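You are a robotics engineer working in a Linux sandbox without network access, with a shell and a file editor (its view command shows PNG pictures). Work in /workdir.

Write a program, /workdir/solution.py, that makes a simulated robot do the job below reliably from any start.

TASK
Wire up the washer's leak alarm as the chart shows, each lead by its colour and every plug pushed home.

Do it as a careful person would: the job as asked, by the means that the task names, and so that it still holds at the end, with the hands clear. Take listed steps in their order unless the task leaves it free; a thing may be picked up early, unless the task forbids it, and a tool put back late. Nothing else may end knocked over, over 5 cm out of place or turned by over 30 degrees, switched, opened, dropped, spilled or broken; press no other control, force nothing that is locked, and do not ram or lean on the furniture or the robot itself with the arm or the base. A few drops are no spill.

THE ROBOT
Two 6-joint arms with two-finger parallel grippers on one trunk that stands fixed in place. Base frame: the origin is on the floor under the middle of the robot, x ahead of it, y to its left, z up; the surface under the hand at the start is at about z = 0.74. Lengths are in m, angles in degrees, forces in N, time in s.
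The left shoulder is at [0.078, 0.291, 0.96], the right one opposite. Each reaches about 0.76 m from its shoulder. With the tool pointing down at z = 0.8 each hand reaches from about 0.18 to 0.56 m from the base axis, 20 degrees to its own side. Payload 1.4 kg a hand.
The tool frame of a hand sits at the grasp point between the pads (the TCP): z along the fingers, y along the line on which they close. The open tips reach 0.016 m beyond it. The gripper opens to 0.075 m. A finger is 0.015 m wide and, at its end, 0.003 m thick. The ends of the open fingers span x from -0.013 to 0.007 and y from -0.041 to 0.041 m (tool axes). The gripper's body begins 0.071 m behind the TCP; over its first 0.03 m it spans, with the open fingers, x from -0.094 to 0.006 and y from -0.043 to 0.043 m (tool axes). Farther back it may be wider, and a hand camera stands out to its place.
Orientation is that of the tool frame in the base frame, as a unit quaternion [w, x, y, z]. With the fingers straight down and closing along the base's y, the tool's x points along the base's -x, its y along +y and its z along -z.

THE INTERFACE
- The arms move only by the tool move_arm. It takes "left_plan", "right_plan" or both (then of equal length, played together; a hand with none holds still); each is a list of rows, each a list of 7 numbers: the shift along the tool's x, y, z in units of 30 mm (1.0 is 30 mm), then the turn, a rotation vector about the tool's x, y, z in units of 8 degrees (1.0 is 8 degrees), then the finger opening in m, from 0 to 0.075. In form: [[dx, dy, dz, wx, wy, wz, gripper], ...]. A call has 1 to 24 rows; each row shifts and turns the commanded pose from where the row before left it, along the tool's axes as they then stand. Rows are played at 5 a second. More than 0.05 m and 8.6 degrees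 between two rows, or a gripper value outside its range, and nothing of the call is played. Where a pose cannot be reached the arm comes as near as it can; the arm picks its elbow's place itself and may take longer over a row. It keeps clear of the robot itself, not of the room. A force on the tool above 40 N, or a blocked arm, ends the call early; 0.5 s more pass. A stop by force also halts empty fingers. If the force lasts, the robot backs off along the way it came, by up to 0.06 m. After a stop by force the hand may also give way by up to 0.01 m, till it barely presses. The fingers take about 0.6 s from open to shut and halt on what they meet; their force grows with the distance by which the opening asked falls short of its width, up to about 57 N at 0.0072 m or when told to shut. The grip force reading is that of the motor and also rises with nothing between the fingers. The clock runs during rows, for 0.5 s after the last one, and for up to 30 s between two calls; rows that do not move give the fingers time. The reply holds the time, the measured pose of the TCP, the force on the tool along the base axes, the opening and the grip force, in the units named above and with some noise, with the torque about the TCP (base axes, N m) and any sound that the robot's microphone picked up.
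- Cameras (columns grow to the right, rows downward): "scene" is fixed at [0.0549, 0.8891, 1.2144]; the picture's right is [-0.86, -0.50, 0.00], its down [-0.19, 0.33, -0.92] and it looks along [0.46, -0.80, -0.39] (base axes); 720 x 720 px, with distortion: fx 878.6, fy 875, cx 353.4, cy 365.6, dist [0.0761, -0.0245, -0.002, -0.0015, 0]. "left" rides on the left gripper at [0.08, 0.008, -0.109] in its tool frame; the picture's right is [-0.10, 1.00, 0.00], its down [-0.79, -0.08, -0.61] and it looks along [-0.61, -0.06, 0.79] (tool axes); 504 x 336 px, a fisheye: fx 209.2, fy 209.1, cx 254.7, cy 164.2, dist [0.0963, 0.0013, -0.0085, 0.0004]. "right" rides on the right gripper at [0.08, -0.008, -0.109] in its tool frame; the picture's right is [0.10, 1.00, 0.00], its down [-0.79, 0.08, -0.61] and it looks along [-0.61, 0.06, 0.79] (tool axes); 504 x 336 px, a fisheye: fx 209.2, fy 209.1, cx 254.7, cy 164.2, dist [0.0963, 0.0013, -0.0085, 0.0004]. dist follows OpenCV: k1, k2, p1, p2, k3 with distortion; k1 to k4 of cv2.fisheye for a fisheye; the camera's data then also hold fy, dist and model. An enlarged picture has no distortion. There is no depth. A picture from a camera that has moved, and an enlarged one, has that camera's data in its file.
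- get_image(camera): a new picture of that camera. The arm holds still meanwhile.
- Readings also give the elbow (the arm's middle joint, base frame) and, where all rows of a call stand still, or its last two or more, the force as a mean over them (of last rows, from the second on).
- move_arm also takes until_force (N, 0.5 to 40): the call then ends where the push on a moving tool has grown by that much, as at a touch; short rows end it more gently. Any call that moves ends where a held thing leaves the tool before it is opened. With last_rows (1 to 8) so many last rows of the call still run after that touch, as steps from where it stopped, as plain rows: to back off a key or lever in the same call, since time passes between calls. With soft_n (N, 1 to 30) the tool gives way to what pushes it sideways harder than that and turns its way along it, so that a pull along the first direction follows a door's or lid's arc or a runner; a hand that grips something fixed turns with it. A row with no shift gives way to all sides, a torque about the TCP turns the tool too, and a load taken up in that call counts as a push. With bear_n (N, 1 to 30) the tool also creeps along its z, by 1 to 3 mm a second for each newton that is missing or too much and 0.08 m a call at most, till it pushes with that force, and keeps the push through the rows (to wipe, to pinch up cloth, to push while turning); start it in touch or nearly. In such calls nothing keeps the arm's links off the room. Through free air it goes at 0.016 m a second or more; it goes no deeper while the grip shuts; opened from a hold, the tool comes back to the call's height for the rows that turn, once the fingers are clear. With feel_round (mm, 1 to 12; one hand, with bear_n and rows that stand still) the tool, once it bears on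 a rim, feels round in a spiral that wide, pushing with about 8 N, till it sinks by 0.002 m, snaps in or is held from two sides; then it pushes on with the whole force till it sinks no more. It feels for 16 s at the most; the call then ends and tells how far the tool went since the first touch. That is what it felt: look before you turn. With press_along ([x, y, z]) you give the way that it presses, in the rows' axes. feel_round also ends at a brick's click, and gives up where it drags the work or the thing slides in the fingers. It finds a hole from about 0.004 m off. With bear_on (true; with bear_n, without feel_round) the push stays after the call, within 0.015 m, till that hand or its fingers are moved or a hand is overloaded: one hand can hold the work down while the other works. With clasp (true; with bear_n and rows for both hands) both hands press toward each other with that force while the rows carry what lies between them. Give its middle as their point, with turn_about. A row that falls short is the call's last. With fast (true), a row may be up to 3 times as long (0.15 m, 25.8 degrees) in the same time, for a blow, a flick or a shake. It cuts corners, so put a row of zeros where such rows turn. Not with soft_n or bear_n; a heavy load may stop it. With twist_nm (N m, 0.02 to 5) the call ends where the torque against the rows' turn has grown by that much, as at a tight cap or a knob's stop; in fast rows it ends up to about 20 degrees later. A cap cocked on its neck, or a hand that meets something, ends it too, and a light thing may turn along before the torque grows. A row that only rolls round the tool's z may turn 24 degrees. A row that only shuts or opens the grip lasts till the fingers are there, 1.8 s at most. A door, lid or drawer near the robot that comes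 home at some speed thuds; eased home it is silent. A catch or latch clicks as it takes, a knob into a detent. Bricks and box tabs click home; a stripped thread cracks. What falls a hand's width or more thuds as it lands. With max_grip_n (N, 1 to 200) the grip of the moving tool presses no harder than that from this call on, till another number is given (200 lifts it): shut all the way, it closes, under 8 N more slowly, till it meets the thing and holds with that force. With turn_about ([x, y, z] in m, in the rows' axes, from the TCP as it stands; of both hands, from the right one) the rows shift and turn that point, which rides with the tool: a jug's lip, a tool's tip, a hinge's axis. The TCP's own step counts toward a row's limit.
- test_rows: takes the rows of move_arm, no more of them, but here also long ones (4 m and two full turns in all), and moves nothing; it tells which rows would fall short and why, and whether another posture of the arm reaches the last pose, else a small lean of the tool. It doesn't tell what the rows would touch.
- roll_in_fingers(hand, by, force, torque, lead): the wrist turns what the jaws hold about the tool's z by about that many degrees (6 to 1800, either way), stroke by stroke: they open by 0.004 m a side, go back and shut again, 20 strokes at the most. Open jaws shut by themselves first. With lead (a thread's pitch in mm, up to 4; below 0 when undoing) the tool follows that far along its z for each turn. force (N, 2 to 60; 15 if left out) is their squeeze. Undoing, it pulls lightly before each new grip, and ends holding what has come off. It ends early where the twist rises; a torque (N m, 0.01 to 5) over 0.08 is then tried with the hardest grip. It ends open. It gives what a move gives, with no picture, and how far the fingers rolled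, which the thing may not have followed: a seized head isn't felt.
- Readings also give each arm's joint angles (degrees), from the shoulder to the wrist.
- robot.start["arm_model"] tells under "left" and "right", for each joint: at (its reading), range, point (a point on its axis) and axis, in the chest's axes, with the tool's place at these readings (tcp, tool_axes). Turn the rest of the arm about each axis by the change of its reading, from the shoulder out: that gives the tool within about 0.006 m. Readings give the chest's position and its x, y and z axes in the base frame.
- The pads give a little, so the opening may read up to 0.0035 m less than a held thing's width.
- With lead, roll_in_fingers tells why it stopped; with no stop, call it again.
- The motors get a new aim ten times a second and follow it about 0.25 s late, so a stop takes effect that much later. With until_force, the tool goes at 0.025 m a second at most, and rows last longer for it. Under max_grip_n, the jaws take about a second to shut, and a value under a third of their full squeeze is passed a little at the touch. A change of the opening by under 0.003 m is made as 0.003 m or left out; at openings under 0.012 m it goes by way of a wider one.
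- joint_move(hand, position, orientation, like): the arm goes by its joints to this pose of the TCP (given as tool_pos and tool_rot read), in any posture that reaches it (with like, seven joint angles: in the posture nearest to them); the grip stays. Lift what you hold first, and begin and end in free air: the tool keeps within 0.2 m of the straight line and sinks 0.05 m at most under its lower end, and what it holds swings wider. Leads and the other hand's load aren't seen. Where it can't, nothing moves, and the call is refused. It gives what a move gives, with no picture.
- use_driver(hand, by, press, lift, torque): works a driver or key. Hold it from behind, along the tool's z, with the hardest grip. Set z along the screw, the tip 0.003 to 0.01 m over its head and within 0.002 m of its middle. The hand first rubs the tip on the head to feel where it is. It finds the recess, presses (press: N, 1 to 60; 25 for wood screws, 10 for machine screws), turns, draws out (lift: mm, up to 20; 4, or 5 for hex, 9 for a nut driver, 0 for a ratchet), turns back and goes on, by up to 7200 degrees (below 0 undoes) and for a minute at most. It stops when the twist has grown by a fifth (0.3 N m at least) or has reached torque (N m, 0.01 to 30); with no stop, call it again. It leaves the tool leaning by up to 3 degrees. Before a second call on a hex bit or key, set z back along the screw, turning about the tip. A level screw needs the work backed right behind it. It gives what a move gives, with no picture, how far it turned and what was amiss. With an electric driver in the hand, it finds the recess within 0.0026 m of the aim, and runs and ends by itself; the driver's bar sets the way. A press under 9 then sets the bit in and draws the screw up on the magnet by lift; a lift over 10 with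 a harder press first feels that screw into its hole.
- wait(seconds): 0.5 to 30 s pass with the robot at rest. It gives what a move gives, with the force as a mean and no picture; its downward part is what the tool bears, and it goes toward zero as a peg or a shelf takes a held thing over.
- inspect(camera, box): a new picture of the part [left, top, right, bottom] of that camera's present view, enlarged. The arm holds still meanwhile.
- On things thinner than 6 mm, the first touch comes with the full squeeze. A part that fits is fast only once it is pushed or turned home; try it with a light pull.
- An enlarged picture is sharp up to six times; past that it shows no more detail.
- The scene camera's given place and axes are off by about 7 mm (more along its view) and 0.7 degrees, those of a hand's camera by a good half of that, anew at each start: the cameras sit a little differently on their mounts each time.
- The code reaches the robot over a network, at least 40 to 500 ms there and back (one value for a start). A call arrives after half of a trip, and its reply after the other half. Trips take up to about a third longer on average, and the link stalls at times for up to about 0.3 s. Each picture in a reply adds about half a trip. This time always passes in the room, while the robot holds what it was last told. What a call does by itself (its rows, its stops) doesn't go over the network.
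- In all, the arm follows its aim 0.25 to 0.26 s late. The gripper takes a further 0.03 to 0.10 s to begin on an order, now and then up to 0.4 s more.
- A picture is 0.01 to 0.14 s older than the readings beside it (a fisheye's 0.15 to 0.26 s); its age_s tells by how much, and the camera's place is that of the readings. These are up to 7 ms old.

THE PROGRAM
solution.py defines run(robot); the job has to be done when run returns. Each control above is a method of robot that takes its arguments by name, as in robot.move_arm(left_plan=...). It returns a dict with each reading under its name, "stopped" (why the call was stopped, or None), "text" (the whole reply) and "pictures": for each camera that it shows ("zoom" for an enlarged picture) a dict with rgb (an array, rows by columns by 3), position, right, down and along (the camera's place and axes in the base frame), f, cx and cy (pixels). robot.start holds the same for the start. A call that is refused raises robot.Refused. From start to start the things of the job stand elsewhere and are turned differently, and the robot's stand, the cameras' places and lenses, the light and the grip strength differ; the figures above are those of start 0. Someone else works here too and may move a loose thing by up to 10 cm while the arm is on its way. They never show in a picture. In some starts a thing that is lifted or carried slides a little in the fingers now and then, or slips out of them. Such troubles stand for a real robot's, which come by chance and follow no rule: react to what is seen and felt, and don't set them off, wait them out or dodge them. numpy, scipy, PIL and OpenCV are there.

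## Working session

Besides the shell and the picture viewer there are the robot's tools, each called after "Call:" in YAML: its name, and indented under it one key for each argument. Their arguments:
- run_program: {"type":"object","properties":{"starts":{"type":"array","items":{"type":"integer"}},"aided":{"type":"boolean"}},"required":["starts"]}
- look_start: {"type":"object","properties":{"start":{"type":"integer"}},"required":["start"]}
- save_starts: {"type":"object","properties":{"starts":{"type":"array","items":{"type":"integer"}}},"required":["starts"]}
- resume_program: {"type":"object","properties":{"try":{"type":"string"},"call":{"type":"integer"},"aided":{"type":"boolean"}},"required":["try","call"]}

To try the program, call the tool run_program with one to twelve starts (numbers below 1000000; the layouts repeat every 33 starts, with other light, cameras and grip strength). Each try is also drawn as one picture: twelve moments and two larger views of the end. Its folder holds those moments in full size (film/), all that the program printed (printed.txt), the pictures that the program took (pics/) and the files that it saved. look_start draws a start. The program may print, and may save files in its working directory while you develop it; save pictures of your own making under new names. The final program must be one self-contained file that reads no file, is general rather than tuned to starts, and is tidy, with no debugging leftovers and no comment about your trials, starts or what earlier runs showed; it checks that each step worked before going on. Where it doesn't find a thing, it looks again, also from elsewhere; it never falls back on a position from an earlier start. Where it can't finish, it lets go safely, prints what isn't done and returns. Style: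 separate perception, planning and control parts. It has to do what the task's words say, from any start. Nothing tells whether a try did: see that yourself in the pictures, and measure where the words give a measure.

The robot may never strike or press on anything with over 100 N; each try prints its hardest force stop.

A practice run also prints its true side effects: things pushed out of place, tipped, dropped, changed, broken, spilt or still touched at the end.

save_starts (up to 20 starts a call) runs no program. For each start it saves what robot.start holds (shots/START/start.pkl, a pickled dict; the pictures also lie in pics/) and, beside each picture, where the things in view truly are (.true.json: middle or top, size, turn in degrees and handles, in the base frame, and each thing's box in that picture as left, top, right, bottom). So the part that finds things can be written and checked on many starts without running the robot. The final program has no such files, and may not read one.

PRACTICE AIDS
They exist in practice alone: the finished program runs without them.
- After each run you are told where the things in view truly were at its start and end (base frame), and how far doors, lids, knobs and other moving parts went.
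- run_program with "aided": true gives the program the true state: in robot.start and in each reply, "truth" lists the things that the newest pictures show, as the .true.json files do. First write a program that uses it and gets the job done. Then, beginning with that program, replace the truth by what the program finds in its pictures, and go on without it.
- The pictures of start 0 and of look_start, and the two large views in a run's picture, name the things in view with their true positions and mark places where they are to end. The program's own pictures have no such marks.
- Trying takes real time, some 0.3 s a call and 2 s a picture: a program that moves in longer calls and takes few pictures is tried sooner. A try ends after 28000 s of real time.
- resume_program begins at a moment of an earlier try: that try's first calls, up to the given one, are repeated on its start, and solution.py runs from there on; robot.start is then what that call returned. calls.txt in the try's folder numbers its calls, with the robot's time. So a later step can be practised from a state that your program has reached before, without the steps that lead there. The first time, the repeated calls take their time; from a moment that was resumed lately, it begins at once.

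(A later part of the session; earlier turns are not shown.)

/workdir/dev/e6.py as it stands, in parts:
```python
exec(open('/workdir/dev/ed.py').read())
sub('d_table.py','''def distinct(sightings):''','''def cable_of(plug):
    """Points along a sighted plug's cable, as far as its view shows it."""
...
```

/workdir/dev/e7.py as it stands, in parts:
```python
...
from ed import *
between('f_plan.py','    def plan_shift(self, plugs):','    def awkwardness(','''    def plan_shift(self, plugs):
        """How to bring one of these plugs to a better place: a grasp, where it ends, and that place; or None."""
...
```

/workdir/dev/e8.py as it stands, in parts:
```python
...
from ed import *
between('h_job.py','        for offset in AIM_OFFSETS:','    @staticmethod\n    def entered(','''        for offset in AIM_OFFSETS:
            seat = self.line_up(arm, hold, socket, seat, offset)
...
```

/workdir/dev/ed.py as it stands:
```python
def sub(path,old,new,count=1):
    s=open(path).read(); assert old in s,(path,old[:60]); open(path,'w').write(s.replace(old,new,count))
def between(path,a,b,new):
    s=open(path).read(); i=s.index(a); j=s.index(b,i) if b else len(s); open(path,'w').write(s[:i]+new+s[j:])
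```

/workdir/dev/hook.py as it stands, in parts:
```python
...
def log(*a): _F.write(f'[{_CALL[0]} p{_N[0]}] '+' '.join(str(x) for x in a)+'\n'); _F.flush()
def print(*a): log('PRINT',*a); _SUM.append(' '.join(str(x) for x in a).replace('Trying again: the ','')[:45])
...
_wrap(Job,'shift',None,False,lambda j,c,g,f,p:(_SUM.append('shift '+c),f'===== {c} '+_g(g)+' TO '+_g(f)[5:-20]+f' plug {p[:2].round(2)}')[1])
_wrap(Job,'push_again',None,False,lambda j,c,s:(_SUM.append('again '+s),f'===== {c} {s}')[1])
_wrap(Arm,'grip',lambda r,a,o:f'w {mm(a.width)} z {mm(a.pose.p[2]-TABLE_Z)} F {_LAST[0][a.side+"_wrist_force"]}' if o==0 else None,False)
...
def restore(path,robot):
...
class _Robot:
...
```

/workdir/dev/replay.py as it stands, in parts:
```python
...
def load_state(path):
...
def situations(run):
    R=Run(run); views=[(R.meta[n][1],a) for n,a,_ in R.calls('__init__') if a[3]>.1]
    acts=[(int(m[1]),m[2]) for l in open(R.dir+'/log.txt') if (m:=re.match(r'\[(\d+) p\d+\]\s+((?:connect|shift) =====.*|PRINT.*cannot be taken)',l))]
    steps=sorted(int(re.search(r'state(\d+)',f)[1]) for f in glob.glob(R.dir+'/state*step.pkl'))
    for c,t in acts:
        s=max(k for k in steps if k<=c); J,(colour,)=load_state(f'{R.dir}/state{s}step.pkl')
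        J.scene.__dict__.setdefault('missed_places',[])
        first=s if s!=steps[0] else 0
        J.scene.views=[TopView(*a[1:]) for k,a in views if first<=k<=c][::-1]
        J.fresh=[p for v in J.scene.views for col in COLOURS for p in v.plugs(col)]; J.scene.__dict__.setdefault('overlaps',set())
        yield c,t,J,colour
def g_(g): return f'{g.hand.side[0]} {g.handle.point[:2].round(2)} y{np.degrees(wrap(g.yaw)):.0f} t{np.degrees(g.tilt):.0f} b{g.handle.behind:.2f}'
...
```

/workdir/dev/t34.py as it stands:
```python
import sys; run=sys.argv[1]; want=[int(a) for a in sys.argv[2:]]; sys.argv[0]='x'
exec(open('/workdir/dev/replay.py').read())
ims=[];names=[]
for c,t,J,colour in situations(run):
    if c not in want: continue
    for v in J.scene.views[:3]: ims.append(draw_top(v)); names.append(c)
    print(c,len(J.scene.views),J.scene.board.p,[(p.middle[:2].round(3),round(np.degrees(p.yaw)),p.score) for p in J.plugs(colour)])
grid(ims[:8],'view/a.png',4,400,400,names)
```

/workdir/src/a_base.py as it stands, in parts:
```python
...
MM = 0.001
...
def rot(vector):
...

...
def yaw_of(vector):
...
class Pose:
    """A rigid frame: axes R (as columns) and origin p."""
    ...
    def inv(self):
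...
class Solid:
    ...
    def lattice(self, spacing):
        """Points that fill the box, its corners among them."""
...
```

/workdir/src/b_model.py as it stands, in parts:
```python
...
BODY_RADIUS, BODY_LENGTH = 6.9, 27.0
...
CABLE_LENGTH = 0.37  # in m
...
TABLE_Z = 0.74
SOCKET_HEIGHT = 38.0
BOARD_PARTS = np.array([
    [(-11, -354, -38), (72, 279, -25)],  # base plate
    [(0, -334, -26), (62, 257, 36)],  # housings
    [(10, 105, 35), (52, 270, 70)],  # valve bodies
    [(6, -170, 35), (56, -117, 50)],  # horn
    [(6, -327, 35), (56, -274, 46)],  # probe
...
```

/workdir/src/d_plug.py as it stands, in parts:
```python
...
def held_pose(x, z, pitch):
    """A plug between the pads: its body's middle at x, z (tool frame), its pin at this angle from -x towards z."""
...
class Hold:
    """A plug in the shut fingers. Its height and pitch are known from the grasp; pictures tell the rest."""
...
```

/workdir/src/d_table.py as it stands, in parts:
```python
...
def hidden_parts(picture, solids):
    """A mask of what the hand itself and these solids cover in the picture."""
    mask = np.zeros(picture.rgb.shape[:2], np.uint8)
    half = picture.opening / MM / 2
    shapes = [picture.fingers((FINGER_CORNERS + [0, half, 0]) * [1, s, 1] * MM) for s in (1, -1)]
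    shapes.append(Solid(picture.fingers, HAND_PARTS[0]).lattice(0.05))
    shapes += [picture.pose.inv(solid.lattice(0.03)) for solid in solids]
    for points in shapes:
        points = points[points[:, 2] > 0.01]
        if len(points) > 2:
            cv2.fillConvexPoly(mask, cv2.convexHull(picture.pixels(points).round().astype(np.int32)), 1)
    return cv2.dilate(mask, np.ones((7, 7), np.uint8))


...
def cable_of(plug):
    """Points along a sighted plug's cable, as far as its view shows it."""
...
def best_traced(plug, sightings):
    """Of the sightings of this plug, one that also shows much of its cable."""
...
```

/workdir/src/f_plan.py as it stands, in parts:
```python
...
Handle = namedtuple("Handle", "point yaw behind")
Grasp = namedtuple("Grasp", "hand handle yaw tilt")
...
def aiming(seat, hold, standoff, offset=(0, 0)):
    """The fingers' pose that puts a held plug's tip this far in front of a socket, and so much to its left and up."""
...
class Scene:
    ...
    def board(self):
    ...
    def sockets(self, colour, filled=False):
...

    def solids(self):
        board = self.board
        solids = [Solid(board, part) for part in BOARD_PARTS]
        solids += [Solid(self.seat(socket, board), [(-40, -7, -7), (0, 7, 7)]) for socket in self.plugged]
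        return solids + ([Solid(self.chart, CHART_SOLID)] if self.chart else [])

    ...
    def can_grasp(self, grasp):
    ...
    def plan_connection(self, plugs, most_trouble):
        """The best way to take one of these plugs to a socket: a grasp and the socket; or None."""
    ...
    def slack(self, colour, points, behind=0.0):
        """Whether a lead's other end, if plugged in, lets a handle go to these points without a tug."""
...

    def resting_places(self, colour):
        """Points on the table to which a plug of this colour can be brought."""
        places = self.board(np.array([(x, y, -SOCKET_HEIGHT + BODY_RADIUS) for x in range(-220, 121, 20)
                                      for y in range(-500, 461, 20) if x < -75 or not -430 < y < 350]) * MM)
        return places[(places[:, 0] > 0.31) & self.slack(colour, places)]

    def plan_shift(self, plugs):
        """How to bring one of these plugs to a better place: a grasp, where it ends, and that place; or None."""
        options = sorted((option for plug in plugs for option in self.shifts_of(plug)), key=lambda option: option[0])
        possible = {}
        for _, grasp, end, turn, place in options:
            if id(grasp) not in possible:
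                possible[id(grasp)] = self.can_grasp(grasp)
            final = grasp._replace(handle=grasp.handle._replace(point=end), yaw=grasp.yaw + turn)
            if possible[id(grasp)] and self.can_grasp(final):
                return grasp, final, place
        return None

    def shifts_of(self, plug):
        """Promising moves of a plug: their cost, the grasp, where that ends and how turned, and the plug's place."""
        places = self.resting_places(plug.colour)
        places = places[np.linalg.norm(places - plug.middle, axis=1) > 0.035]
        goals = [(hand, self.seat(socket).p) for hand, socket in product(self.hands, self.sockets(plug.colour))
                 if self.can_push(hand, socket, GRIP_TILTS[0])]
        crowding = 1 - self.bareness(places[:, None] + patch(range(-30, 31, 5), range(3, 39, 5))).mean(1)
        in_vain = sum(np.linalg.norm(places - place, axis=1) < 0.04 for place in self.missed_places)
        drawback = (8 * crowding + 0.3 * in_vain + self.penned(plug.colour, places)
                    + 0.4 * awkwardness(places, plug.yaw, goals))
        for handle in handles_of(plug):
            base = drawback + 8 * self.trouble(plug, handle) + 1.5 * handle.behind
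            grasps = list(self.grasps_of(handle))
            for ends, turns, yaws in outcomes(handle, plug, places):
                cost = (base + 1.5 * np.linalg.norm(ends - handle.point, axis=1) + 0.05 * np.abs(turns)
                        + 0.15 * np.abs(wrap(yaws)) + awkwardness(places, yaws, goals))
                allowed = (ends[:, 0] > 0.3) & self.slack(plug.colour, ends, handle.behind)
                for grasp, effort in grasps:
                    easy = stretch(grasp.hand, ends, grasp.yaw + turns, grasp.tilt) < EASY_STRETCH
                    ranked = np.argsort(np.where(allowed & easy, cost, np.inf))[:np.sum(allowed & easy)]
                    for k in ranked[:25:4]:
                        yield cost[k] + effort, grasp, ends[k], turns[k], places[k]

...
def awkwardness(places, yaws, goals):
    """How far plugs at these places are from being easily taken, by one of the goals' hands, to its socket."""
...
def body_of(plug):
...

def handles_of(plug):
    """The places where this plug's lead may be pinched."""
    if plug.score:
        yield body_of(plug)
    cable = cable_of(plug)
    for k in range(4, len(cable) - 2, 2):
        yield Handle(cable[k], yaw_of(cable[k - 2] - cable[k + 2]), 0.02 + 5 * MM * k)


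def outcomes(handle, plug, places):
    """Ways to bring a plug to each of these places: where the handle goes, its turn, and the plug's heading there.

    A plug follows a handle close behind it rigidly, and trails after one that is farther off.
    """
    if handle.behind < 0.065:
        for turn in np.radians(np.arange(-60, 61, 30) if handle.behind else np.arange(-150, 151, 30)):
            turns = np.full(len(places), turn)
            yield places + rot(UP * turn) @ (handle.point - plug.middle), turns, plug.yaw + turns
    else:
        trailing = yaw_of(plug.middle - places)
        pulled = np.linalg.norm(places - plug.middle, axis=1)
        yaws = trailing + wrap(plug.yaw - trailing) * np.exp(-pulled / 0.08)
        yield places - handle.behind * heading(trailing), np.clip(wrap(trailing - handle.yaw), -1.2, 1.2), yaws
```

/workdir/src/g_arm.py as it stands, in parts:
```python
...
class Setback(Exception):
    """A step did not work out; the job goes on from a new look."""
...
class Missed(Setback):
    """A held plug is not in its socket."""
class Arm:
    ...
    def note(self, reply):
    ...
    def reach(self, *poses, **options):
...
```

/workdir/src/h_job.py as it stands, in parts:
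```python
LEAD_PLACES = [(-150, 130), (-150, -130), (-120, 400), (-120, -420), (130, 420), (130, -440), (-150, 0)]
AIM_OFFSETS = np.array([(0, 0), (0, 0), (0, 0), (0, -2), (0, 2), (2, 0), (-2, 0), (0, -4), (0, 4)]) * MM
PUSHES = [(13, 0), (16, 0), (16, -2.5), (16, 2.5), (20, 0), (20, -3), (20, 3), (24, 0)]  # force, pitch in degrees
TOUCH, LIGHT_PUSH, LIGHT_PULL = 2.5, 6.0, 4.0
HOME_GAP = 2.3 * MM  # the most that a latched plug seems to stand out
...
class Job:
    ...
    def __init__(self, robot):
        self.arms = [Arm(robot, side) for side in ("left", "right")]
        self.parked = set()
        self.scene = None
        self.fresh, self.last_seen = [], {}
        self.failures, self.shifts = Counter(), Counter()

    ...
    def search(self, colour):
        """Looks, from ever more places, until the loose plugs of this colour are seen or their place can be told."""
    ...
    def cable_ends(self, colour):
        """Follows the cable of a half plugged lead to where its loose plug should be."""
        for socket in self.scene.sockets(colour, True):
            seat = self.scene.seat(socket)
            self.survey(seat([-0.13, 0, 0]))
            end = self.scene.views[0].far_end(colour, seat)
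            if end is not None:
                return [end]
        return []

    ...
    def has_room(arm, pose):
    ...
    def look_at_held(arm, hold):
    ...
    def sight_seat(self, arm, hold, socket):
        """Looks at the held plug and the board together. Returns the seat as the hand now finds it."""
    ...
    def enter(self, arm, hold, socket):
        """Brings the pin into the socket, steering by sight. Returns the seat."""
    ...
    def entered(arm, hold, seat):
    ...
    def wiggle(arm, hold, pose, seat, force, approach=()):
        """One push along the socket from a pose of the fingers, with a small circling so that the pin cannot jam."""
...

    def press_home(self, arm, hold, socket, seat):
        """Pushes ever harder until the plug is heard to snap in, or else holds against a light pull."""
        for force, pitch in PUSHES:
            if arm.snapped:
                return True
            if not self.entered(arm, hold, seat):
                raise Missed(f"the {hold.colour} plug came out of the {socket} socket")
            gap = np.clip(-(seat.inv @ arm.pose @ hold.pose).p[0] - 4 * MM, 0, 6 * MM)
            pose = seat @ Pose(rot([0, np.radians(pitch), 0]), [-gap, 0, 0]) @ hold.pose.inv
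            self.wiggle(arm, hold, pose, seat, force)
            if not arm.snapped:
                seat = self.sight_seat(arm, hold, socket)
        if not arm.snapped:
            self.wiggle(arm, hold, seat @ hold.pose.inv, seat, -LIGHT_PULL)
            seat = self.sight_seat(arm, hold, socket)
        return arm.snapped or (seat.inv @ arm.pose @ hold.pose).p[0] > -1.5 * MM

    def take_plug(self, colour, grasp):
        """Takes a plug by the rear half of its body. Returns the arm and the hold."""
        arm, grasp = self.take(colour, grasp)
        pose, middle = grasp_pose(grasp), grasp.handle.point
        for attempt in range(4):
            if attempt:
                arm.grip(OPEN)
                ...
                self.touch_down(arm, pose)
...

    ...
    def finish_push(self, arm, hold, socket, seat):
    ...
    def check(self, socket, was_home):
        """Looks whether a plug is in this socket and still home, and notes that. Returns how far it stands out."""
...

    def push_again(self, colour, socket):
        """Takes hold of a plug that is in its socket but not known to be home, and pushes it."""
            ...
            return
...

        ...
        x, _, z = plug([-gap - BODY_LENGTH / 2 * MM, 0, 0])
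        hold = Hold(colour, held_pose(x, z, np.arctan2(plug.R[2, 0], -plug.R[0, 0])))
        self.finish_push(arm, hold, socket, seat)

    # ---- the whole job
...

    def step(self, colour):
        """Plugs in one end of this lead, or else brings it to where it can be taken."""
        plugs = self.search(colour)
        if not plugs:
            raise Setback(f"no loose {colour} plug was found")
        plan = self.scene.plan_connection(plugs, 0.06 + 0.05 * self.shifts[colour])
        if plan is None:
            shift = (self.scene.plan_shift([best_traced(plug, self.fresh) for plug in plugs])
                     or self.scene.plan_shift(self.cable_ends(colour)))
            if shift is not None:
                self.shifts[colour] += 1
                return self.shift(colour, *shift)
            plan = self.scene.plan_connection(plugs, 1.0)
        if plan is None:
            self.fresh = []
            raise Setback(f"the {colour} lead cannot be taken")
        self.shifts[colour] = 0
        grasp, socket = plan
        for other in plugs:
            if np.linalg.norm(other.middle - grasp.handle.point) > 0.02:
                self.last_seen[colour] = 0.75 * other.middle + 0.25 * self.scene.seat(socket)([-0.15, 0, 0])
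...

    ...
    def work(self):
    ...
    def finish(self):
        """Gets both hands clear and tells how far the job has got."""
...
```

View /workdir/view/a.png

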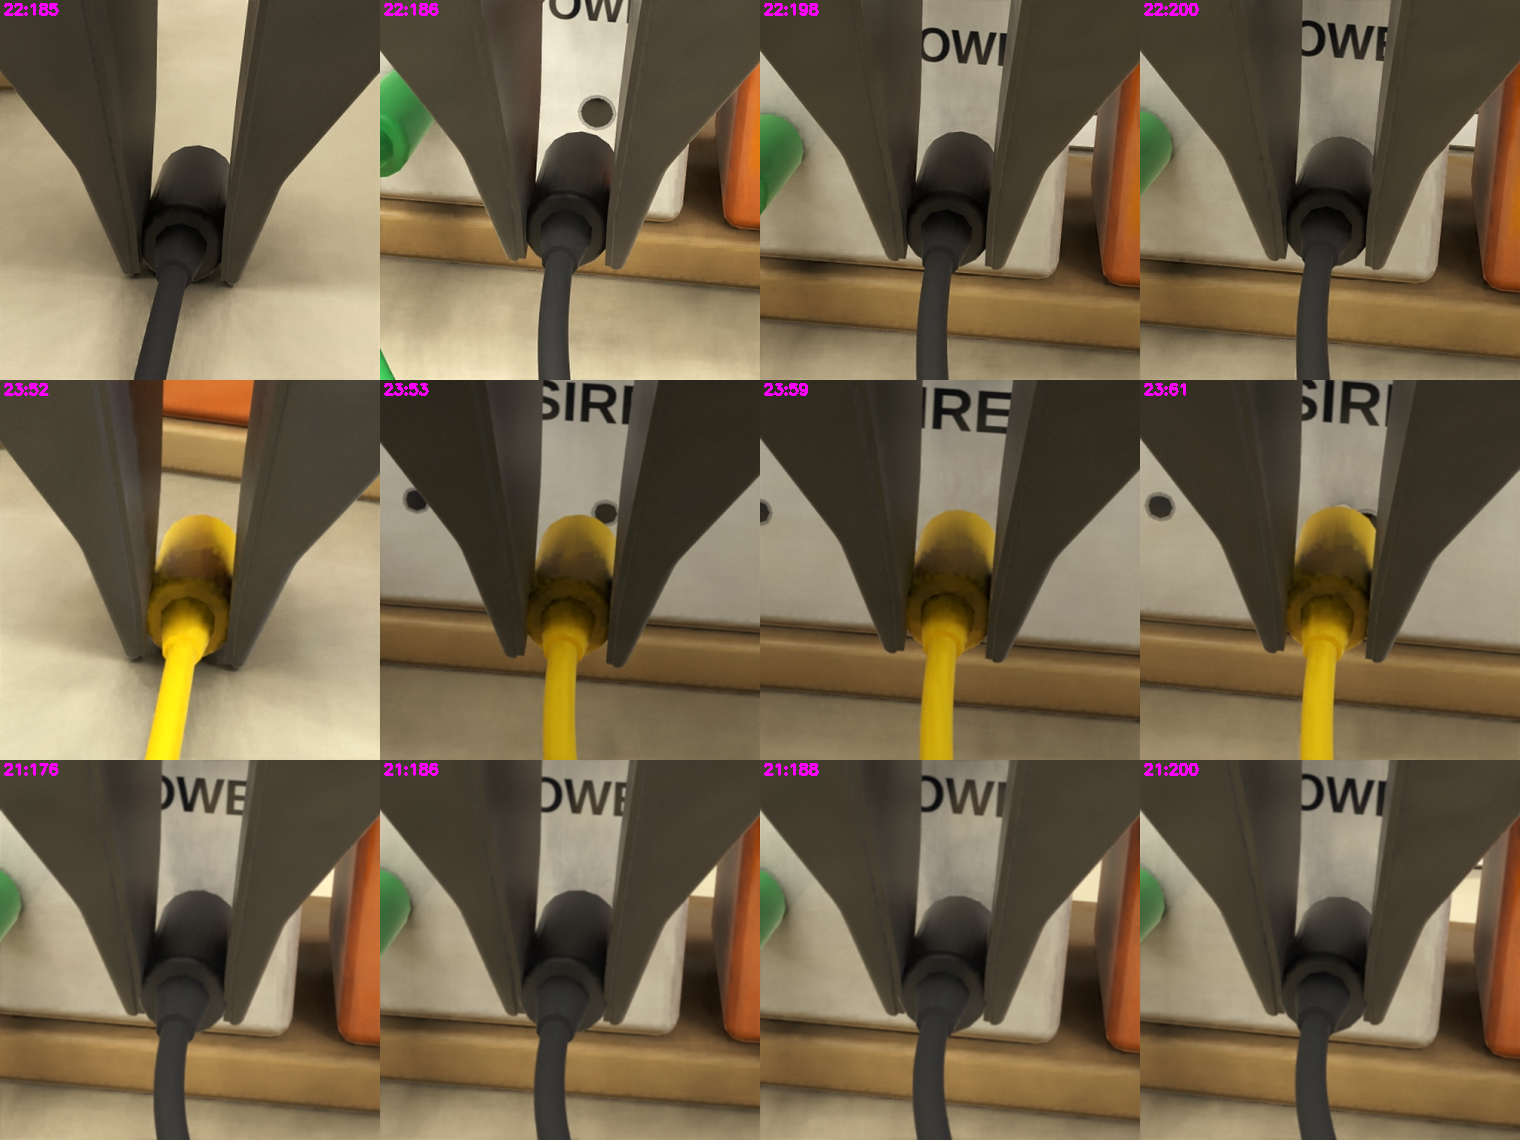

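```bash
cd /workdir; sed -i 's/import sys; run=sys.argv\[1\]/import sys; RUN=sys.argv[1]/; s/situations(run)/situations(RUN)/' dev/t34.py; python dev/t34.py 045_start28 397 413 428 476 480
```

```text
397 3 [0.483  0.0215 0.778 ] [(array([ 0.693, -0.357]), 356, 1.3276749849319458)]
413 2 [0.483  0.0215 0.778 ] [(array([ 0.693, -0.356]), 0, 1.365021824836731)]
428 1 [0.483  0.0215 0.778 ] [(array([ 0.693, -0.269]), 356, 1.3698444366455078), (array([ 0.691, -0.358]), 0, 1.3499963283538818)]
476 1 [0.4831 0.0218 0.778 ] []
480 1 [0.4831 0.0218 0.778 ] []
```

View /workdir/view/a.png

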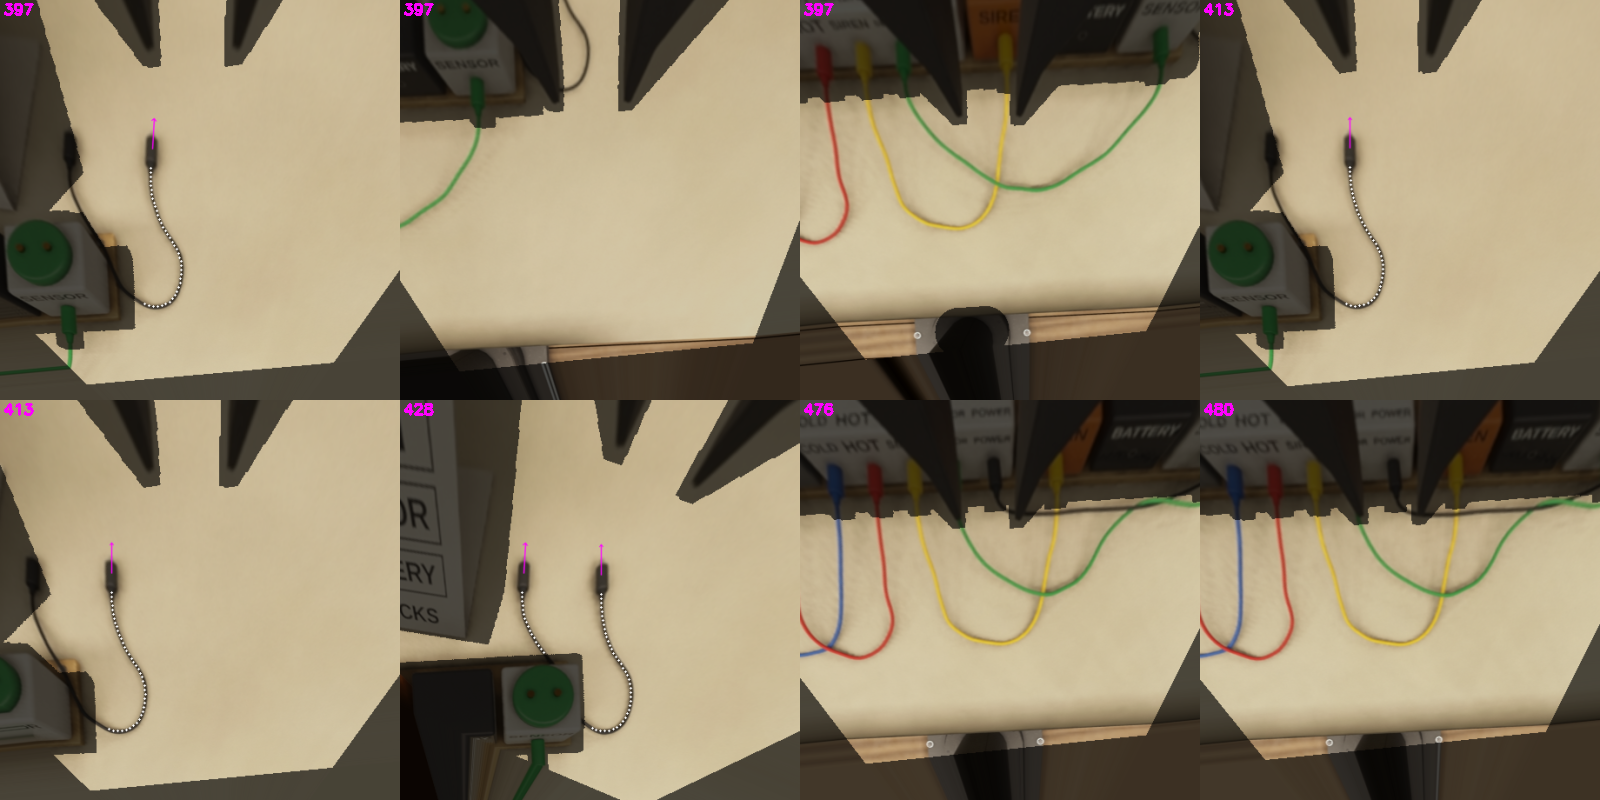

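```bash
cd /workdir; cat > dev/t40.py <<'E'
import re,glob,sys,pickle,numpy as np
for d in sorted(sum((glob.glob(f'/workdir/runs/{r}_start*') for r in sys.argv[1:]),[])):
    st=pickle.load(open(d+'/log.pkl','rb'))[2]; b=st[:2]
    L=open(d+'/log.txt').read().split('\n')
    def xg(p): y=p[1]-b[1]; return f'({(p[0]-b[0])*1000:.0f},{max(y-.279,-.354-y)*1000:.0f})'
    for col in('red','black'):
        seen=[];out=[];n=0
        for l in L:
            if ' survey ' in l:
                seen+=[np.array([float(a),float(c)]) for a,c in re.findall(col[:3]+r' (-?[\d.]+),(-?[\d.]+)',l)]
            if m:=re.search(r'(connect|shift) ===== (\w+)(?: -> (\w+))?.*?\[\s*(\S+)\s+(\S+?)\s*\]',l):
                if m[2]==col:
                    p=np.array([float(m[4]),float(m[5])]); mates=[s for s in seen if np.linalg.norm(s-p)>.03]
                    if m[1]=='connect': out.append(f'C{m[3][0]}{xg(p)}'+('' if n else 'mate'+(xg(mates[-1]) if mates else '?'))); n+=1
                    else: out.append('s'+xg(p))
                seen=[]
        print(d[-11:].replace('start',''),col[0],' '.join(out)[:150])
E
python dev/t40.py 042 043 045
```

```text
042_11 r Cc(109,108)mate(144,21) s(-78,-41) Ch(-71,-134)
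042_11 b Cb(64,69)mate(106,151) s(-9,98) Cc(-105,-127)
042_15 r Cc(-40,71)mate(-98,144) Ch(-122,13)
042_15 b Cc(153,91)mate(175,1) s(-87,-123) Cb(-92,-27)
042_16 r Cc(-82,65)mate(-53,152) Ch(-105,12)
042_16 b s(23,51) Cc(-72,19)mate(-52,83) Cb(-89,-15)
/042_3 r Cc(-61,3)mate(-40,94) Ch(-70,23)
/042_3 b s(65,192) s(82,76) Cc(-32,76)mate(57,138) Cb(-66,-11)
/042_4 r s(63,177) Cc(-57,38)mate(-22,67) Ch(-61,12)
/042_4 b Cc(-30,24)mate(-20,116) Cb(-81,-8)
/042_5 r s(144,45) Cc(122,94)mate(184,-28) s(-83,-59) Ch(-83,-9)
/042_5 b Cc(17,147)mate(57,65)
043_17 r Cc(137,131)mate(91,50) s(-95,-48) s(-67,-57) Ch(-101,-23)
043_17 b Cc(-50,13)mate(-46,105) Cb(-86,-13)
043_18 r s(-1,54) s(67,44) Cc(44,93)mate(76,20) s(-74,-162) s(-92,-47) Ch(-100,-30) s(-100,-31) Ch(-97,14)
043_18 b Cc(-81,-56)mate(-21,14) Cb(-41,-20)
043_19 r Cc(121,111)mate(146,22) Cc(-135,-256) s(-76,-50) s(-131,-105) Ch(-74,-151)
043_19 b Cc(-73,-47)mate(-27,34) Cb(-56,-24)
043_20 r Cc(15,69)mate(65,147) Ch(-90,-4)
043_20 b Cc(-58,128)mate(-8,50) s(-114,-159) s(-128,-109) Cb(-70,-118)
043_21 r s(42,74) Cc(-92,-24)mate(8,86) Ch(-59,4)
043_21 b Cc(125,89)mate(146,-1) Cc(-90,-259) s(-193,-217) Cb(-146,-113) s(-160,-152) Cc(-208,-201)
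043_22 r Cc(-39,84)mate(8,163) Ch(-73,6)
043_22 b s(-2,42) Cc(-76,9)mate(-49,83) Cc(-82,-19) s(-95,-246) Cb(-83,-147) Cb(-91,-144) s(-114,-198) s(-107,-180) s(-129,-206) s(-106,-181) Cb(-88,-121) s(-8
043_23 r 
043_23 b Cc(134,81)mate(150,-10) s(-75,-76) s(-153,-157) Cb(-49,-130)
043_24 r Cc(124,57)mate(147,146) Ch(-72,4)
043_24 b s(37,43) Cc(-30,93)mate(13,120) Cb(-65,-15)
045_23 r s(84,32) Cc(-13,122)mate(42,38) s(-61,-54) s(-76,-59) s(-94,-68) Ch(-92,-6)
045_23 b Cc(132,81)mate(146,-10) s(-162,-148) Cb(-42,-167)
045_25 r Cc(-1,50)mate(31,139) Ch(-60,14)
045_25 b Cb(43,155)mate(94,78) s(-101,-118) Cc(-158,-64)
045_26 r Cc(97,121)mate(61,36) s(-92,-53) s(-141,-107) Ch(-74,-100)
045_26 b Cc(146,135)mate(171,46) s(-75,-78) s(-156,-145) Cb(-69,-48) s(-72,-47) Cb(-99,-10)
045_27 r Cc(33,119)mate(11,29) s(-72,-40) Ch(-107,-95)
045_27 b Cc(141,37)mate(140,130) Cb(-63,-15)
045_28 r Cc(49,72)mate(104,146) Ch(-126,-17)
045_28 b s(170,24) Cc(210,24)mate? Cc(208,26)
045_29 r s(37,61) s(79,51) Cc(-26,128)mate(29,39) s(-77,-29) Ch(-88,-100)
045_29 b Cc(-62,-5)mate(-33,82) Cb(-72,-18)
045_30 r Cc(40,75)mate(66,163) Ch(-71,25)
045_30 b Cc(10,153)mate(47,68) Cb(-98,-114)
/045_5 r s(143,48) Cc(120,99)mate(182,-24) s(-98,-89) Ch(-79,-31)
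/045_5 b s(6,34) Cc(-91,-167)mate(-42,74) Cb(-78,-7)
```

```bash
cd /workdir; cat > dev/t41.py <<'E'
import sys; sys.argv[0]='x'
exec(open('/workdir/dev/replay.py').read())
J,_=load_state('/workdir/runs/045_start28/state466step.pkl'); S=J.scene
for hand in S.hands:
    s=1 if hand.side=='right' else -1
    for x in (.31,.34,.37,.40):
        row=[]
        for yaw in (0,20,40,60):
            ys=[y for y in np.arange(-.2,.4,.02) if S.can_grasp(Grasp(hand,Handle(np.array([x,s*y,.76]),0,0),s*np.radians(yaw),np.radians(30)))]
            row.append(round(max(ys,default=-9),2))
        print(hand.side,x,row)
E
ls runs/045_start28/*step* | tr '\n' ' '; python dev/t41.py
```

```text
runs/045_start28/state125step.pkl runs/045_start28/state178step.pkl runs/045_start28/state218step.pkl runs/045_start28/state24step.pkl runs/045_start28/state258step.pkl runs/045_start28/state297step.pkl runs/045_start28/state352step.pkl runs/045_start28/state390step.pkl runs/045_start28/state409step.pkl runs/045_start28/state426step.pkl runs/045_start28/state466step.pkl runs/045_start28/state476step.pkl runs/045_start28/state480step.pkl runs/045_start28/state484step.pkl runs/045_start28/state488step.pkl runs/045_start28/state492step.pkl runs/045_start28/state496step.pkl runs/045_start28/state506step.pkl runs/045_start28/state510step.pkl runs/045_start28/state514step.pkl runs/045_start28/state518step.pkl runs/045_start28/state522step.pkl runs/045_start28/state526step.pkl runs/045_start28/state532step.pkl runs/045_start28/state536step.pkl runs/045_start28/state540step.pkl runs/045_start28/state544step.pkl runs/045_start28/state548step.pkl runs/045_start28/state552step.pkl runs/045_start28/state562step.pkl runs/045_start28/state566step.pkl runs/045_start28/state570step.pkl runs/045_start28/state574step.pkl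 runs/045_start28/state82step.pkl left 0.31 [-9, -9, np.float64(-0.06), np.float64(0.26)]
left 0.34 [np.float64(0.08), np.float64(0.12), np.float64(0.22), np.float64(0.24)]
left 0.37 [np.float64(0.16), np.float64(0.2), np.float64(0.22), np.float64(0.22)]
left 0.4 [np.float64(0.16), np.float64(0.18), np.float64(0.2), np.float64(0.2)]
right 0.31 [-9, -9, np.float64(0.24), np.float64(0.24)]
right 0.34 [np.float64(0.18), np.float64(0.2), np.float64(0.22), np.float64(0.24)]
right 0.37 [np.float64(0.16), np.float64(0.2), np.float64(0.22), np.float64(0.22)]
right 0.4 [np.float64(0.14), np.float64(0.18), np.float64(0.2), np.float64(0.2)]
```

```bash
cd /workdir; cat > dev/e9.py <<'E'
import sys; sys.path.insert(0,'/workdir/dev')
from ed import *
sub('d_table.py','''    shapes += [picture.pose.inv(solid.lattice(0.03)) for solid in solids]
''','''    shapes += [picture.pose.inv(np.maximum(solid.lattice(0.03), [-np.inf, -np.inf, TABLE_Z])) for solid in solids]
''')
sub('f_plan.py','''    def solids(self):''','''    def behind_board(self, point):
        x, y, _ = self.board.inv(point) / MM
        (_, right, _), (back, left, _) = BOARD_PARTS[0]
        return x > back and right - 10 < y < left + 10

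    def solids(self):''')
sub('f_plan.py','''        options = sorted((option for plug in plugs for option in self.shifts_of(plug)), key=lambda option: option[0])
        possible = {}
        for _, grasp, end, turn, place in options:
''','''        options, possible = [option for plug in plugs for option in self.shifts_of(plug, plugs)], {}
        for _, grasp, end, turn, place in sorted(options, key=lambda option: option[0]):
''')
sub('f_plan.py','def shifts_of(self, plug):','def shifts_of(self, plug, plugs):')
sub('f_plan.py','''                    + 0.4 * awkwardness(places, plug.yaw, goals))
        for handle in handles_of(plug):''','''                    + 0.4 * awkwardness(places, plug.yaw, goals) - 5 * self.behind_board(plug.middle))
        for handle in handles_of(plug, plugs):''')
between('f_plan.py','def handles_of(plug):','def outcomes(','''def cable_handles(plug):
    cable = cable_of(plug)
    return [Handle(cable[k], yaw_of(cable[k - 2] - cable[k + 2]), 0.02 + 5 * MM * k)
            for k in range(4, len(cable) - 2, 2)]


def handles_of(plug, plugs):
    """The places where this plug's lead may be pinched, also those that are only found from its other end."""
    handles = [body_of(plug)] * bool(plug.score) + cable_handles(plug)
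    farther = [Handle(point, yaw + np.pi, CABLE_LENGTH + 0.04 - behind)
               for mate in plugs if mate is not plug for point, yaw, behind in cable_handles(mate)]
    known = max([handle.behind for handle in handles], default=0.0)
    return handles + [handle for handle in farther if known < handle.behind < 0.26]


''')
between('h_job.py','    def press_home(','    def take_plug(','''    def press_home(self, arm, hold, socket, seat):
        """Pushes ever harder until the plug is heard to snap in, or else holds against a light pull."""
        for force, pitch in PUSHES:
            if arm.snapped:
                break
            if not self.entered(arm, hold, seat):
                raise Missed(f"the {hold.colour} plug came out of the {socket} socket")
            gap = np.clip(-(seat.inv @ arm.pose @ hold.pose).p[0] - 4 * MM, 0, 6 * MM)
            pose = seat @ Pose(rot([0, np.radians(pitch), 0]), [-gap, 0, 0]) @ hold.pose.inv
            self.wiggle(arm, hold, pose, seat, force)
            if not arm.snapped:
                seat = self.sight_seat(arm, hold, socket)
        if arm.snapped:
            self.wiggle(arm, hold, seat @ hold.pose.inv, seat, force)  # the latch takes a little short of the end
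            return arm.snapped
        self.wiggle(arm, hold, seat @ hold.pose.inv, seat, -LIGHT_PULL)
        seat = self.sight_seat(arm, hold, socket)
        return (seat.inv @ arm.pose @ hold.pose).p[0] > -1.5 * MM

''')
between('h_job.py','    def push_again(','        seat = self.scene.seat(socket)\n        arm = min(','''    def take_from_socket(self, colour, socket, gap):
        """Shuts the fingers on a plug that stands so far out of this socket. Returns the arm, the hold and the seat."""
''')
sub('h_job.py','''        hold = Hold(colour, held_pose(x, z, np.arctan2(plug.R[2, 0], -plug.R[0, 0])))
        self.finish_push(arm, hold, socket, seat)
''','''        return arm, Hold(colour, held_pose(x, z, np.arctan2(plug.R[2, 0], -plug.R[0, 0]))), seat

    def push_again(self, colour, socket):
        """Pushes a plug that is in its socket but not known to be home."""
        gap = self.check(socket, False)
        if socket in self.scene.plugged:
            arm, hold, seat = self.take_from_socket(colour, socket, gap)
            self.finish_push(arm, hold, socket, seat)

    def draw_out(self, colour, socket):
        """Unplugs a lead whose loose plug cannot be got at, drags that into the open, and plugs the lead in again."""
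        arm, hold, seat = self.take_from_socket(colour, socket, 0.0)
        self.scene.plugged[socket] = False
        self.wiggle(arm, hold, seat @ hold.pose.inv, seat, -FIRM_PULL)
        arm.reach(aiming(seat, hold, 0.03), step=0.007, rest=2)
        self.look_at_held(arm, hold)
        away = -np.sign(seat.inv(self.last_seen[colour])[1])
        poses = [aiming(seat, hold, 0.08, (away * distance, 0.015)) for distance in (0.2, 0.15, 0.1, 0.05, 0.0)]
        arm.reach(*[pose for pose in poses[::-1] if self.has_room(arm, pose)], step=0.012)
        self.finish_push(arm, hold, socket, self.enter(arm, hold, socket))
''')
sub('h_job.py','TOUCH, LIGHT_PUSH, LIGHT_PULL = 2.5, 6.0, 4.0','TOUCH, LIGHT_PUSH, LIGHT_PULL, FIRM_PULL = 2.5, 6.0, 4.0, 16.0')
between('h_job.py','    def step(self, colour):','        self.shifts[colour] = 0','''    def step(self, colour):
        """Plugs in one end of this lead, or else brings it to where it can be taken."""
        if self.dead_ends[colour] >= 3 and self.scene.sockets(colour, True):
            self.dead_ends[colour] = 0
            return self.draw_out(colour, *self.scene.sockets(colour, True))
        plugs = self.search(colour)
        stranded = self.shifts[colour] < 3 and any(self.scene.behind_board(plug.middle) for plug in plugs)
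        plan = None if stranded else self.scene.plan_connection(plugs, 0.06 + 0.05 * self.shifts[colour])
        if plan is None:
            shift = (self.scene.plan_shift([best_traced(plug, self.fresh) for plug in plugs])
                     or self.scene.plan_shift(self.cable_ends(colour)))
            if shift is not None:
                self.shifts[colour] += 1
                return self.shift(colour, *shift)
            plan = self.scene.plan_connection(plugs, 1.0)
        if plan is None:
            self.fresh = []
            self.dead_ends[colour] += 1
            raise Setback(f"no loose {colour} plug was found that can be taken")
''')
sub('h_job.py','        self.shifts[colour] = 0','        self.shifts[colour] = self.dead_ends[colour] = 0')
sub('h_job.py','self.failures, self.shifts = Counter(), Counter()','self.failures, self.shifts, self.dead_ends = Counter(), Counter(), Counter()')
E
(cd src && python ../dev/e9.py); sed -i 's/PRINT.\*cannot be taken/PRINT.*can(?:not)? be taken/' dev/replay.py
cat > dev/t42.py <<'E'
import sys; RUNS=sys.argv[1:]; sys.argv[0]='x'
exec(open('/workdir/dev/replay.py').read())
for RUN in RUNS:
  for c,t,J,colour in situations(RUN.replace('_','_start')):
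    S=J.scene
    if colour not in('red','black') or len(S.sockets(colour))<2: continue
    plugs=[best_traced(p,J.fresh) for p in J.plugs(colour)]
    st=[bool(S.behind_board(p.middle)) for p in plugs]
    if any(st) or len(plugs)<2:
        sh=S.plan_shift(plugs)
        print(RUN,c,t[:5],colour,[p.middle[:2].round(2) for p in plugs],st,sh and g_(sh[0])+' > '+g_(sh[1])+str(sh[2][:2].round(2)))
E
python dev/t42.py 045_28 045_23 045_5 043_21 042_15 045_29
```

```text
045_28 397 shift black [array([ 0.69, -0.36])] [False] r [ 0.65 -0.36] y3 t37 b0.04 > r [ 0.58 -0.41] y3 t37 b0.04[ 0.62 -0.41]
045_28 413 conne black [array([ 0.69, -0.36]), array([ 0.68, -0.27])] [False, True] r [ 0.54 -0.39] y-11 t15 b0.25 > r [ 0.36 -0.62] y-80 t15 b0.25[ 0.53 -0.44]
045_28 428 conne black [array([ 0.69, -0.27]), array([ 0.69, -0.36])] [True, False] r [ 0.51 -0.35] y55 t30 b0.20 > r [ 0.36 -0.57] y22 t30 b0.20[ 0.51 -0.44]
045_23 312 shift red [array([0.67, 0.24]), array([0.7 , 0.15])] [True, True] l [0.57 0.26] y-74 t37 b0.11 > l [0.39 0.36] y-43 t37 b0.11[0.49 0.32]
045_23 489 conne black [array([ 0.62, -0.48]), array([ 0.63, -0.39])] [False, True] r [ 0.59 -0.39] y-12 t15 b0.05 > r [ 0.36 -0.36] y-12 t15 b0.05[ 0.41 -0.37]
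045_5 350 shift red [array([0.67, 0.43]), array([0.69, 0.34])] [False, True] l [0.52 0.44] y51 t15 b0.25 > l [0.35 0.67] y120 t15 b0.25[0.53 0.5 ]
045_5 368 conne red [array([0.67, 0.35]), array([0.61, 0.47])] [True, False] l [0.46 0.42] y83 t15 b0.24 > l [0.31 0.68] y137 t15 b0.24[0.49 0.52]
045_5 502 shift black [array([ 0.55, -0.32])] [False] r [ 0.49 -0.29] y-5 t37 b0.06 > r [ 0.35 -0.11] y25 t37 b0.06[ 0.41 -0.1 ]
043_21 451 conne black [array([ 0.69, -0.24]), array([ 0.67, -0.33])] [True, False] r [ 0.49 -0.26] y58 t15 b0.19 > r [ 0.41 -0.5 ] y42 t15 b0.19[ 0.55 -0.37]
042_15 518 conne black [array([ 0.66, -0.24]), array([ 0.63, -0.33])] [True, False] r [ 0.59 -0.23] y-6 t15 b0.07 > r [ 0.34 -0.22] y-3 t15 b0.07[ 0.41 -0.23]
045_29 410 shift red [array([0.66, 0.38])] [True] l [0.52 0.44] y39 t15 b0.17 > l [0.33 0.56] y-29 t15 b0.17[0.48 0.48]
045_29 414 shift red [array([0.66, 0.38]), array([0.67, 0.29])] [True, True] l [0.56 0.43] y-54 t37 b0.12 > l [0.37 0.51] y-23 t37 b0.12[0.48 0.46]
```

```bash
cd /workdir; cat > dev/e10.py <<'E'
import sys; sys.path.insert(0,'/workdir/dev')
from ed import *
sub('h_job.py','(130, 420), (130, -440)','(140, 370), (140, -390)')
sub('f_plan.py','''                allowed = (ends[:, 0] > 0.3) & self.slack(plug.colour, ends, handle.behind)
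''','''                allowed = self.on_table(ends, 0.03) & self.slack(plug.colour, ends, handle.behind)
''')
between('f_plan.py','    def resting_places(','    def plan_shift(','''    def on_table(self, points, margin=0.0):
        """Whether these points are within the part of the table that is used for laying leads down."""
        y = self.board.inv(points)[:, 1]
        return (points[:, 0] > 0.31 - margin / 3) & (y > -0.501 - margin) & (y < 0.461 + margin)

    def resting_places(self, colour):
        """Points on the table to which a plug of this colour can be brought."""
        places = self.board(np.array([(x, y, -SOCKET_HEIGHT + BODY_RADIUS) for x in range(-220, 121, 20)
                                      for y in range(-500, 501, 20) if x < -75 or not -430 < y < 350]) * MM)
        return places[self.on_table(places) & self.slack(colour, places)]

''')
E
(cd src && python ../dev/e10.py); python dev/t42.py 045_28 045_23 045_5 043_21 042_15 045_29
cat > dev/x_res.py <<'E'
def run(robot):
    J,a=restore(STATE,_Robot(robot))
    J.__dict__.setdefault('dead_ends',Counter())
    global MOST_STEPS
    MOST_STEPS=STEPS
    try:
        for arm in J.arms: arm.note(robot.start)
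        PRE(J); J.work(); J.finish()
    except BaseException: builtins.print(traceback.format_exc()[-900:]); log(traceback.format_exc())
    pickle.dump((None,_LOG,J.scene.calibration.state),open('log.pkl','wb'))
    builtins.print('pushes',' '.join(p for p in _PUSH if '!' in p),'home',sum(J.scene.plugged.values()),'|',' | '.join(_SUM)[:400])
E
cat > dev/x_cfg.py <<'E'
STATE='/workdir/runs/045_start28/state476step.pkl'; STEPS=12
def PRE(J): J.dead_ends['black']=3
E
sed -i "s/^_wrap(Job,'push_again'/_wrap(Job,'draw_out',None,False,lambda j,c,s:(_SUM.append('DRAW '+s),f'===== {c} {s}')[1])\n&/" dev/hook.py
dev/build.sh dev/hook.py dev/x_res.py dev/x_cfg.py
```

```text
045_28 397 shift black [array([ 0.69, -0.36])] [False] r [ 0.65 -0.36] y3 t37 b0.04 > r [ 0.58 -0.41] y3 t37 b0.04[ 0.62 -0.41]
045_28 413 conne black [array([ 0.69, -0.36]), array([ 0.68, -0.27])] [False, True] r [ 0.57 -0.39] y18 t15 b0.13 > r [ 0.46 -0.5 ] y32 t15 b0.13[ 0.57 -0.43]
045_28 428 conne black [array([ 0.69, -0.27]), array([ 0.69, -0.36])] [True, False] r [ 0.57 -0.39] y14 t15 b0.13 > r [ 0.45 -0.5 ] y32 t15 b0.13[ 0.57 -0.43]
045_23 312 shift red [array([0.67, 0.24]), array([0.7 , 0.15])] [True, True] l [0.57 0.26] y-74 t37 b0.11 > l [0.39 0.36] y-43 t37 b0.11[0.49 0.32]
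045_23 489 conne black [array([ 0.62, -0.48]), array([ 0.63, -0.39])] [False, True] r [ 0.59 -0.39] y-12 t15 b0.05 > r [ 0.36 -0.36] y-12 t15 b0.05[ 0.41 -0.37]
045_5 350 shift red [array([0.67, 0.43]), array([0.69, 0.34])] [False, True] l [0.63 0.42] y3 t37 b0.04 > l [0.57 0.47] y3 t37 b0.04[0.61 0.48]
045_5 368 conne red [array([0.67, 0.35]), array([0.61, 0.47])] [True, False] l [0.55 0.45] y9 t15 b0.06 > l [0.47 0.48] y9 t15 b0.06[0.53 0.5 ]
045_5 502 shift black [array([ 0.55, -0.32])] [False] r [ 0.49 -0.29] y-5 t37 b0.06 > r [ 0.35 -0.11] y25 t37 b0.06[ 0.41 -0.1 ]
043_21 451 conne black [array([ 0.69, -0.24]), array([ 0.67, -0.33])] [True, False] r [ 0.49 -0.26] y58 t15 b0.19 > r [ 0.31 -0.41] y24 t15 b0.19[ 0.49 -0.33]
042_15 518 conne black [array([ 0.66, -0.24]), array([ 0.63, -0.33])] [True, False] r [ 0.59 -0.23] y-6 t15 b0.07 > r [ 0.34 -0.22] y-3 t15 b0.07[ 0.41 -0.23]
045_29 410 shift red [array([0.66, 0.38])] [True] l [0.52 0.44] y39 t15 b0.17 > l [0.33 0.56] y-29 t15 b0.17[0.48 0.48]
045_29 414 shift red [array([0.66, 0.38]), array([0.67, 0.29])] [True, True] l [0.56 0.43] y-54 t37 b0.12 > l [0.37 0.51] y-23 t37 b0.12[0.48 0.46]
2357 solution.py
```

Call:
resume_program:
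  try: "045_start28"
  call: 476
  aided: true

```text
start 28: the program ran to its end; ended at 1035 s after 273 calls; force stops 0; side effects: none; picture: runs/047_start28/film.png
truly, at the start (base frame, m): blue lead middle [0.314, 0.137, 0.743]; blue plug middle [0.421, 0.193, 0.747], turned -85.0 degrees; blue plug middle [0.43, 0.101, 0.747], turned -85.0 degrees; red lead middle [0.487, 0.466, 0.743]; red plug middle [0.603, 0.431, 0.747], turned -129.0 degrees; red plug middle [0.545, 0.36, 0.747], turned -129.0 degrees; yellow lead middle [0.304, -0.217, 0.743]; yellow plug middle [0.418, -0.177, 0.747], turned -93.0 degrees; yellow plug middle [0.413, -0.269, 0.747], turned -93.0 degrees; green lead middle [0.313, -0.063, 0.743]; green plug middle [0.384, 0.034, 0.747], turned -58.0 degrees; green plug middle [0.432, -0.044, 0.747], turned -58.0 degrees; black lead middle [0.565, -0.355, 0.747]; black plug middle [0.674, -0.29, 0.747], turned -96.0 degrees; black plug middle [0.665, -0.382, 0.747], turned -96.0 degrees
truly, at the end (base frame, m): blue lead middle [0.366, 0.159, 0.759]; blue plug middle [0.472, 0.232, 0.778], turned -90.0 degrees; blue plug middle [0.474, 0.086, 0.778], turned -90.0 degrees; red lead middle [0.364, 0.097, 0.759]; red plug middle [0.474, 0.15, 0.778], turned -90.0 degrees; red plug middle [0.473, 0.046, 0.778], turned -90.0 degrees; yellow lead middle [0.367, -0.064, 0.758]; yellow plug middle [0.474, 0.006, 0.778], turned -90.0 degrees; yellow plug middle [0.474, -0.137, 0.778], turned -90.0 degrees; green lead middle [0.387, -0.157, 0.762]; green plug middle [0.474, -0.034, 0.778], turned -90.0 degrees; green plug middle [0.474, -0.293, 0.778], turned -90.0 degrees; black lead middle [0.397, -0.142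, 0.765]; black plug middle [0.472, -0.215, 0.778], turned -90.0 degrees; black plug middle [0.47, -0.074, 0.778], turned -90.0 degrees
pushes 16!, 16!, 16!, 16!, home 10 | DRAW controller power | shift black | shift black | shift black | shift black | shift black | shift black | shift black | shift black | shift black | All leads are plugged in as the chart shows.
```

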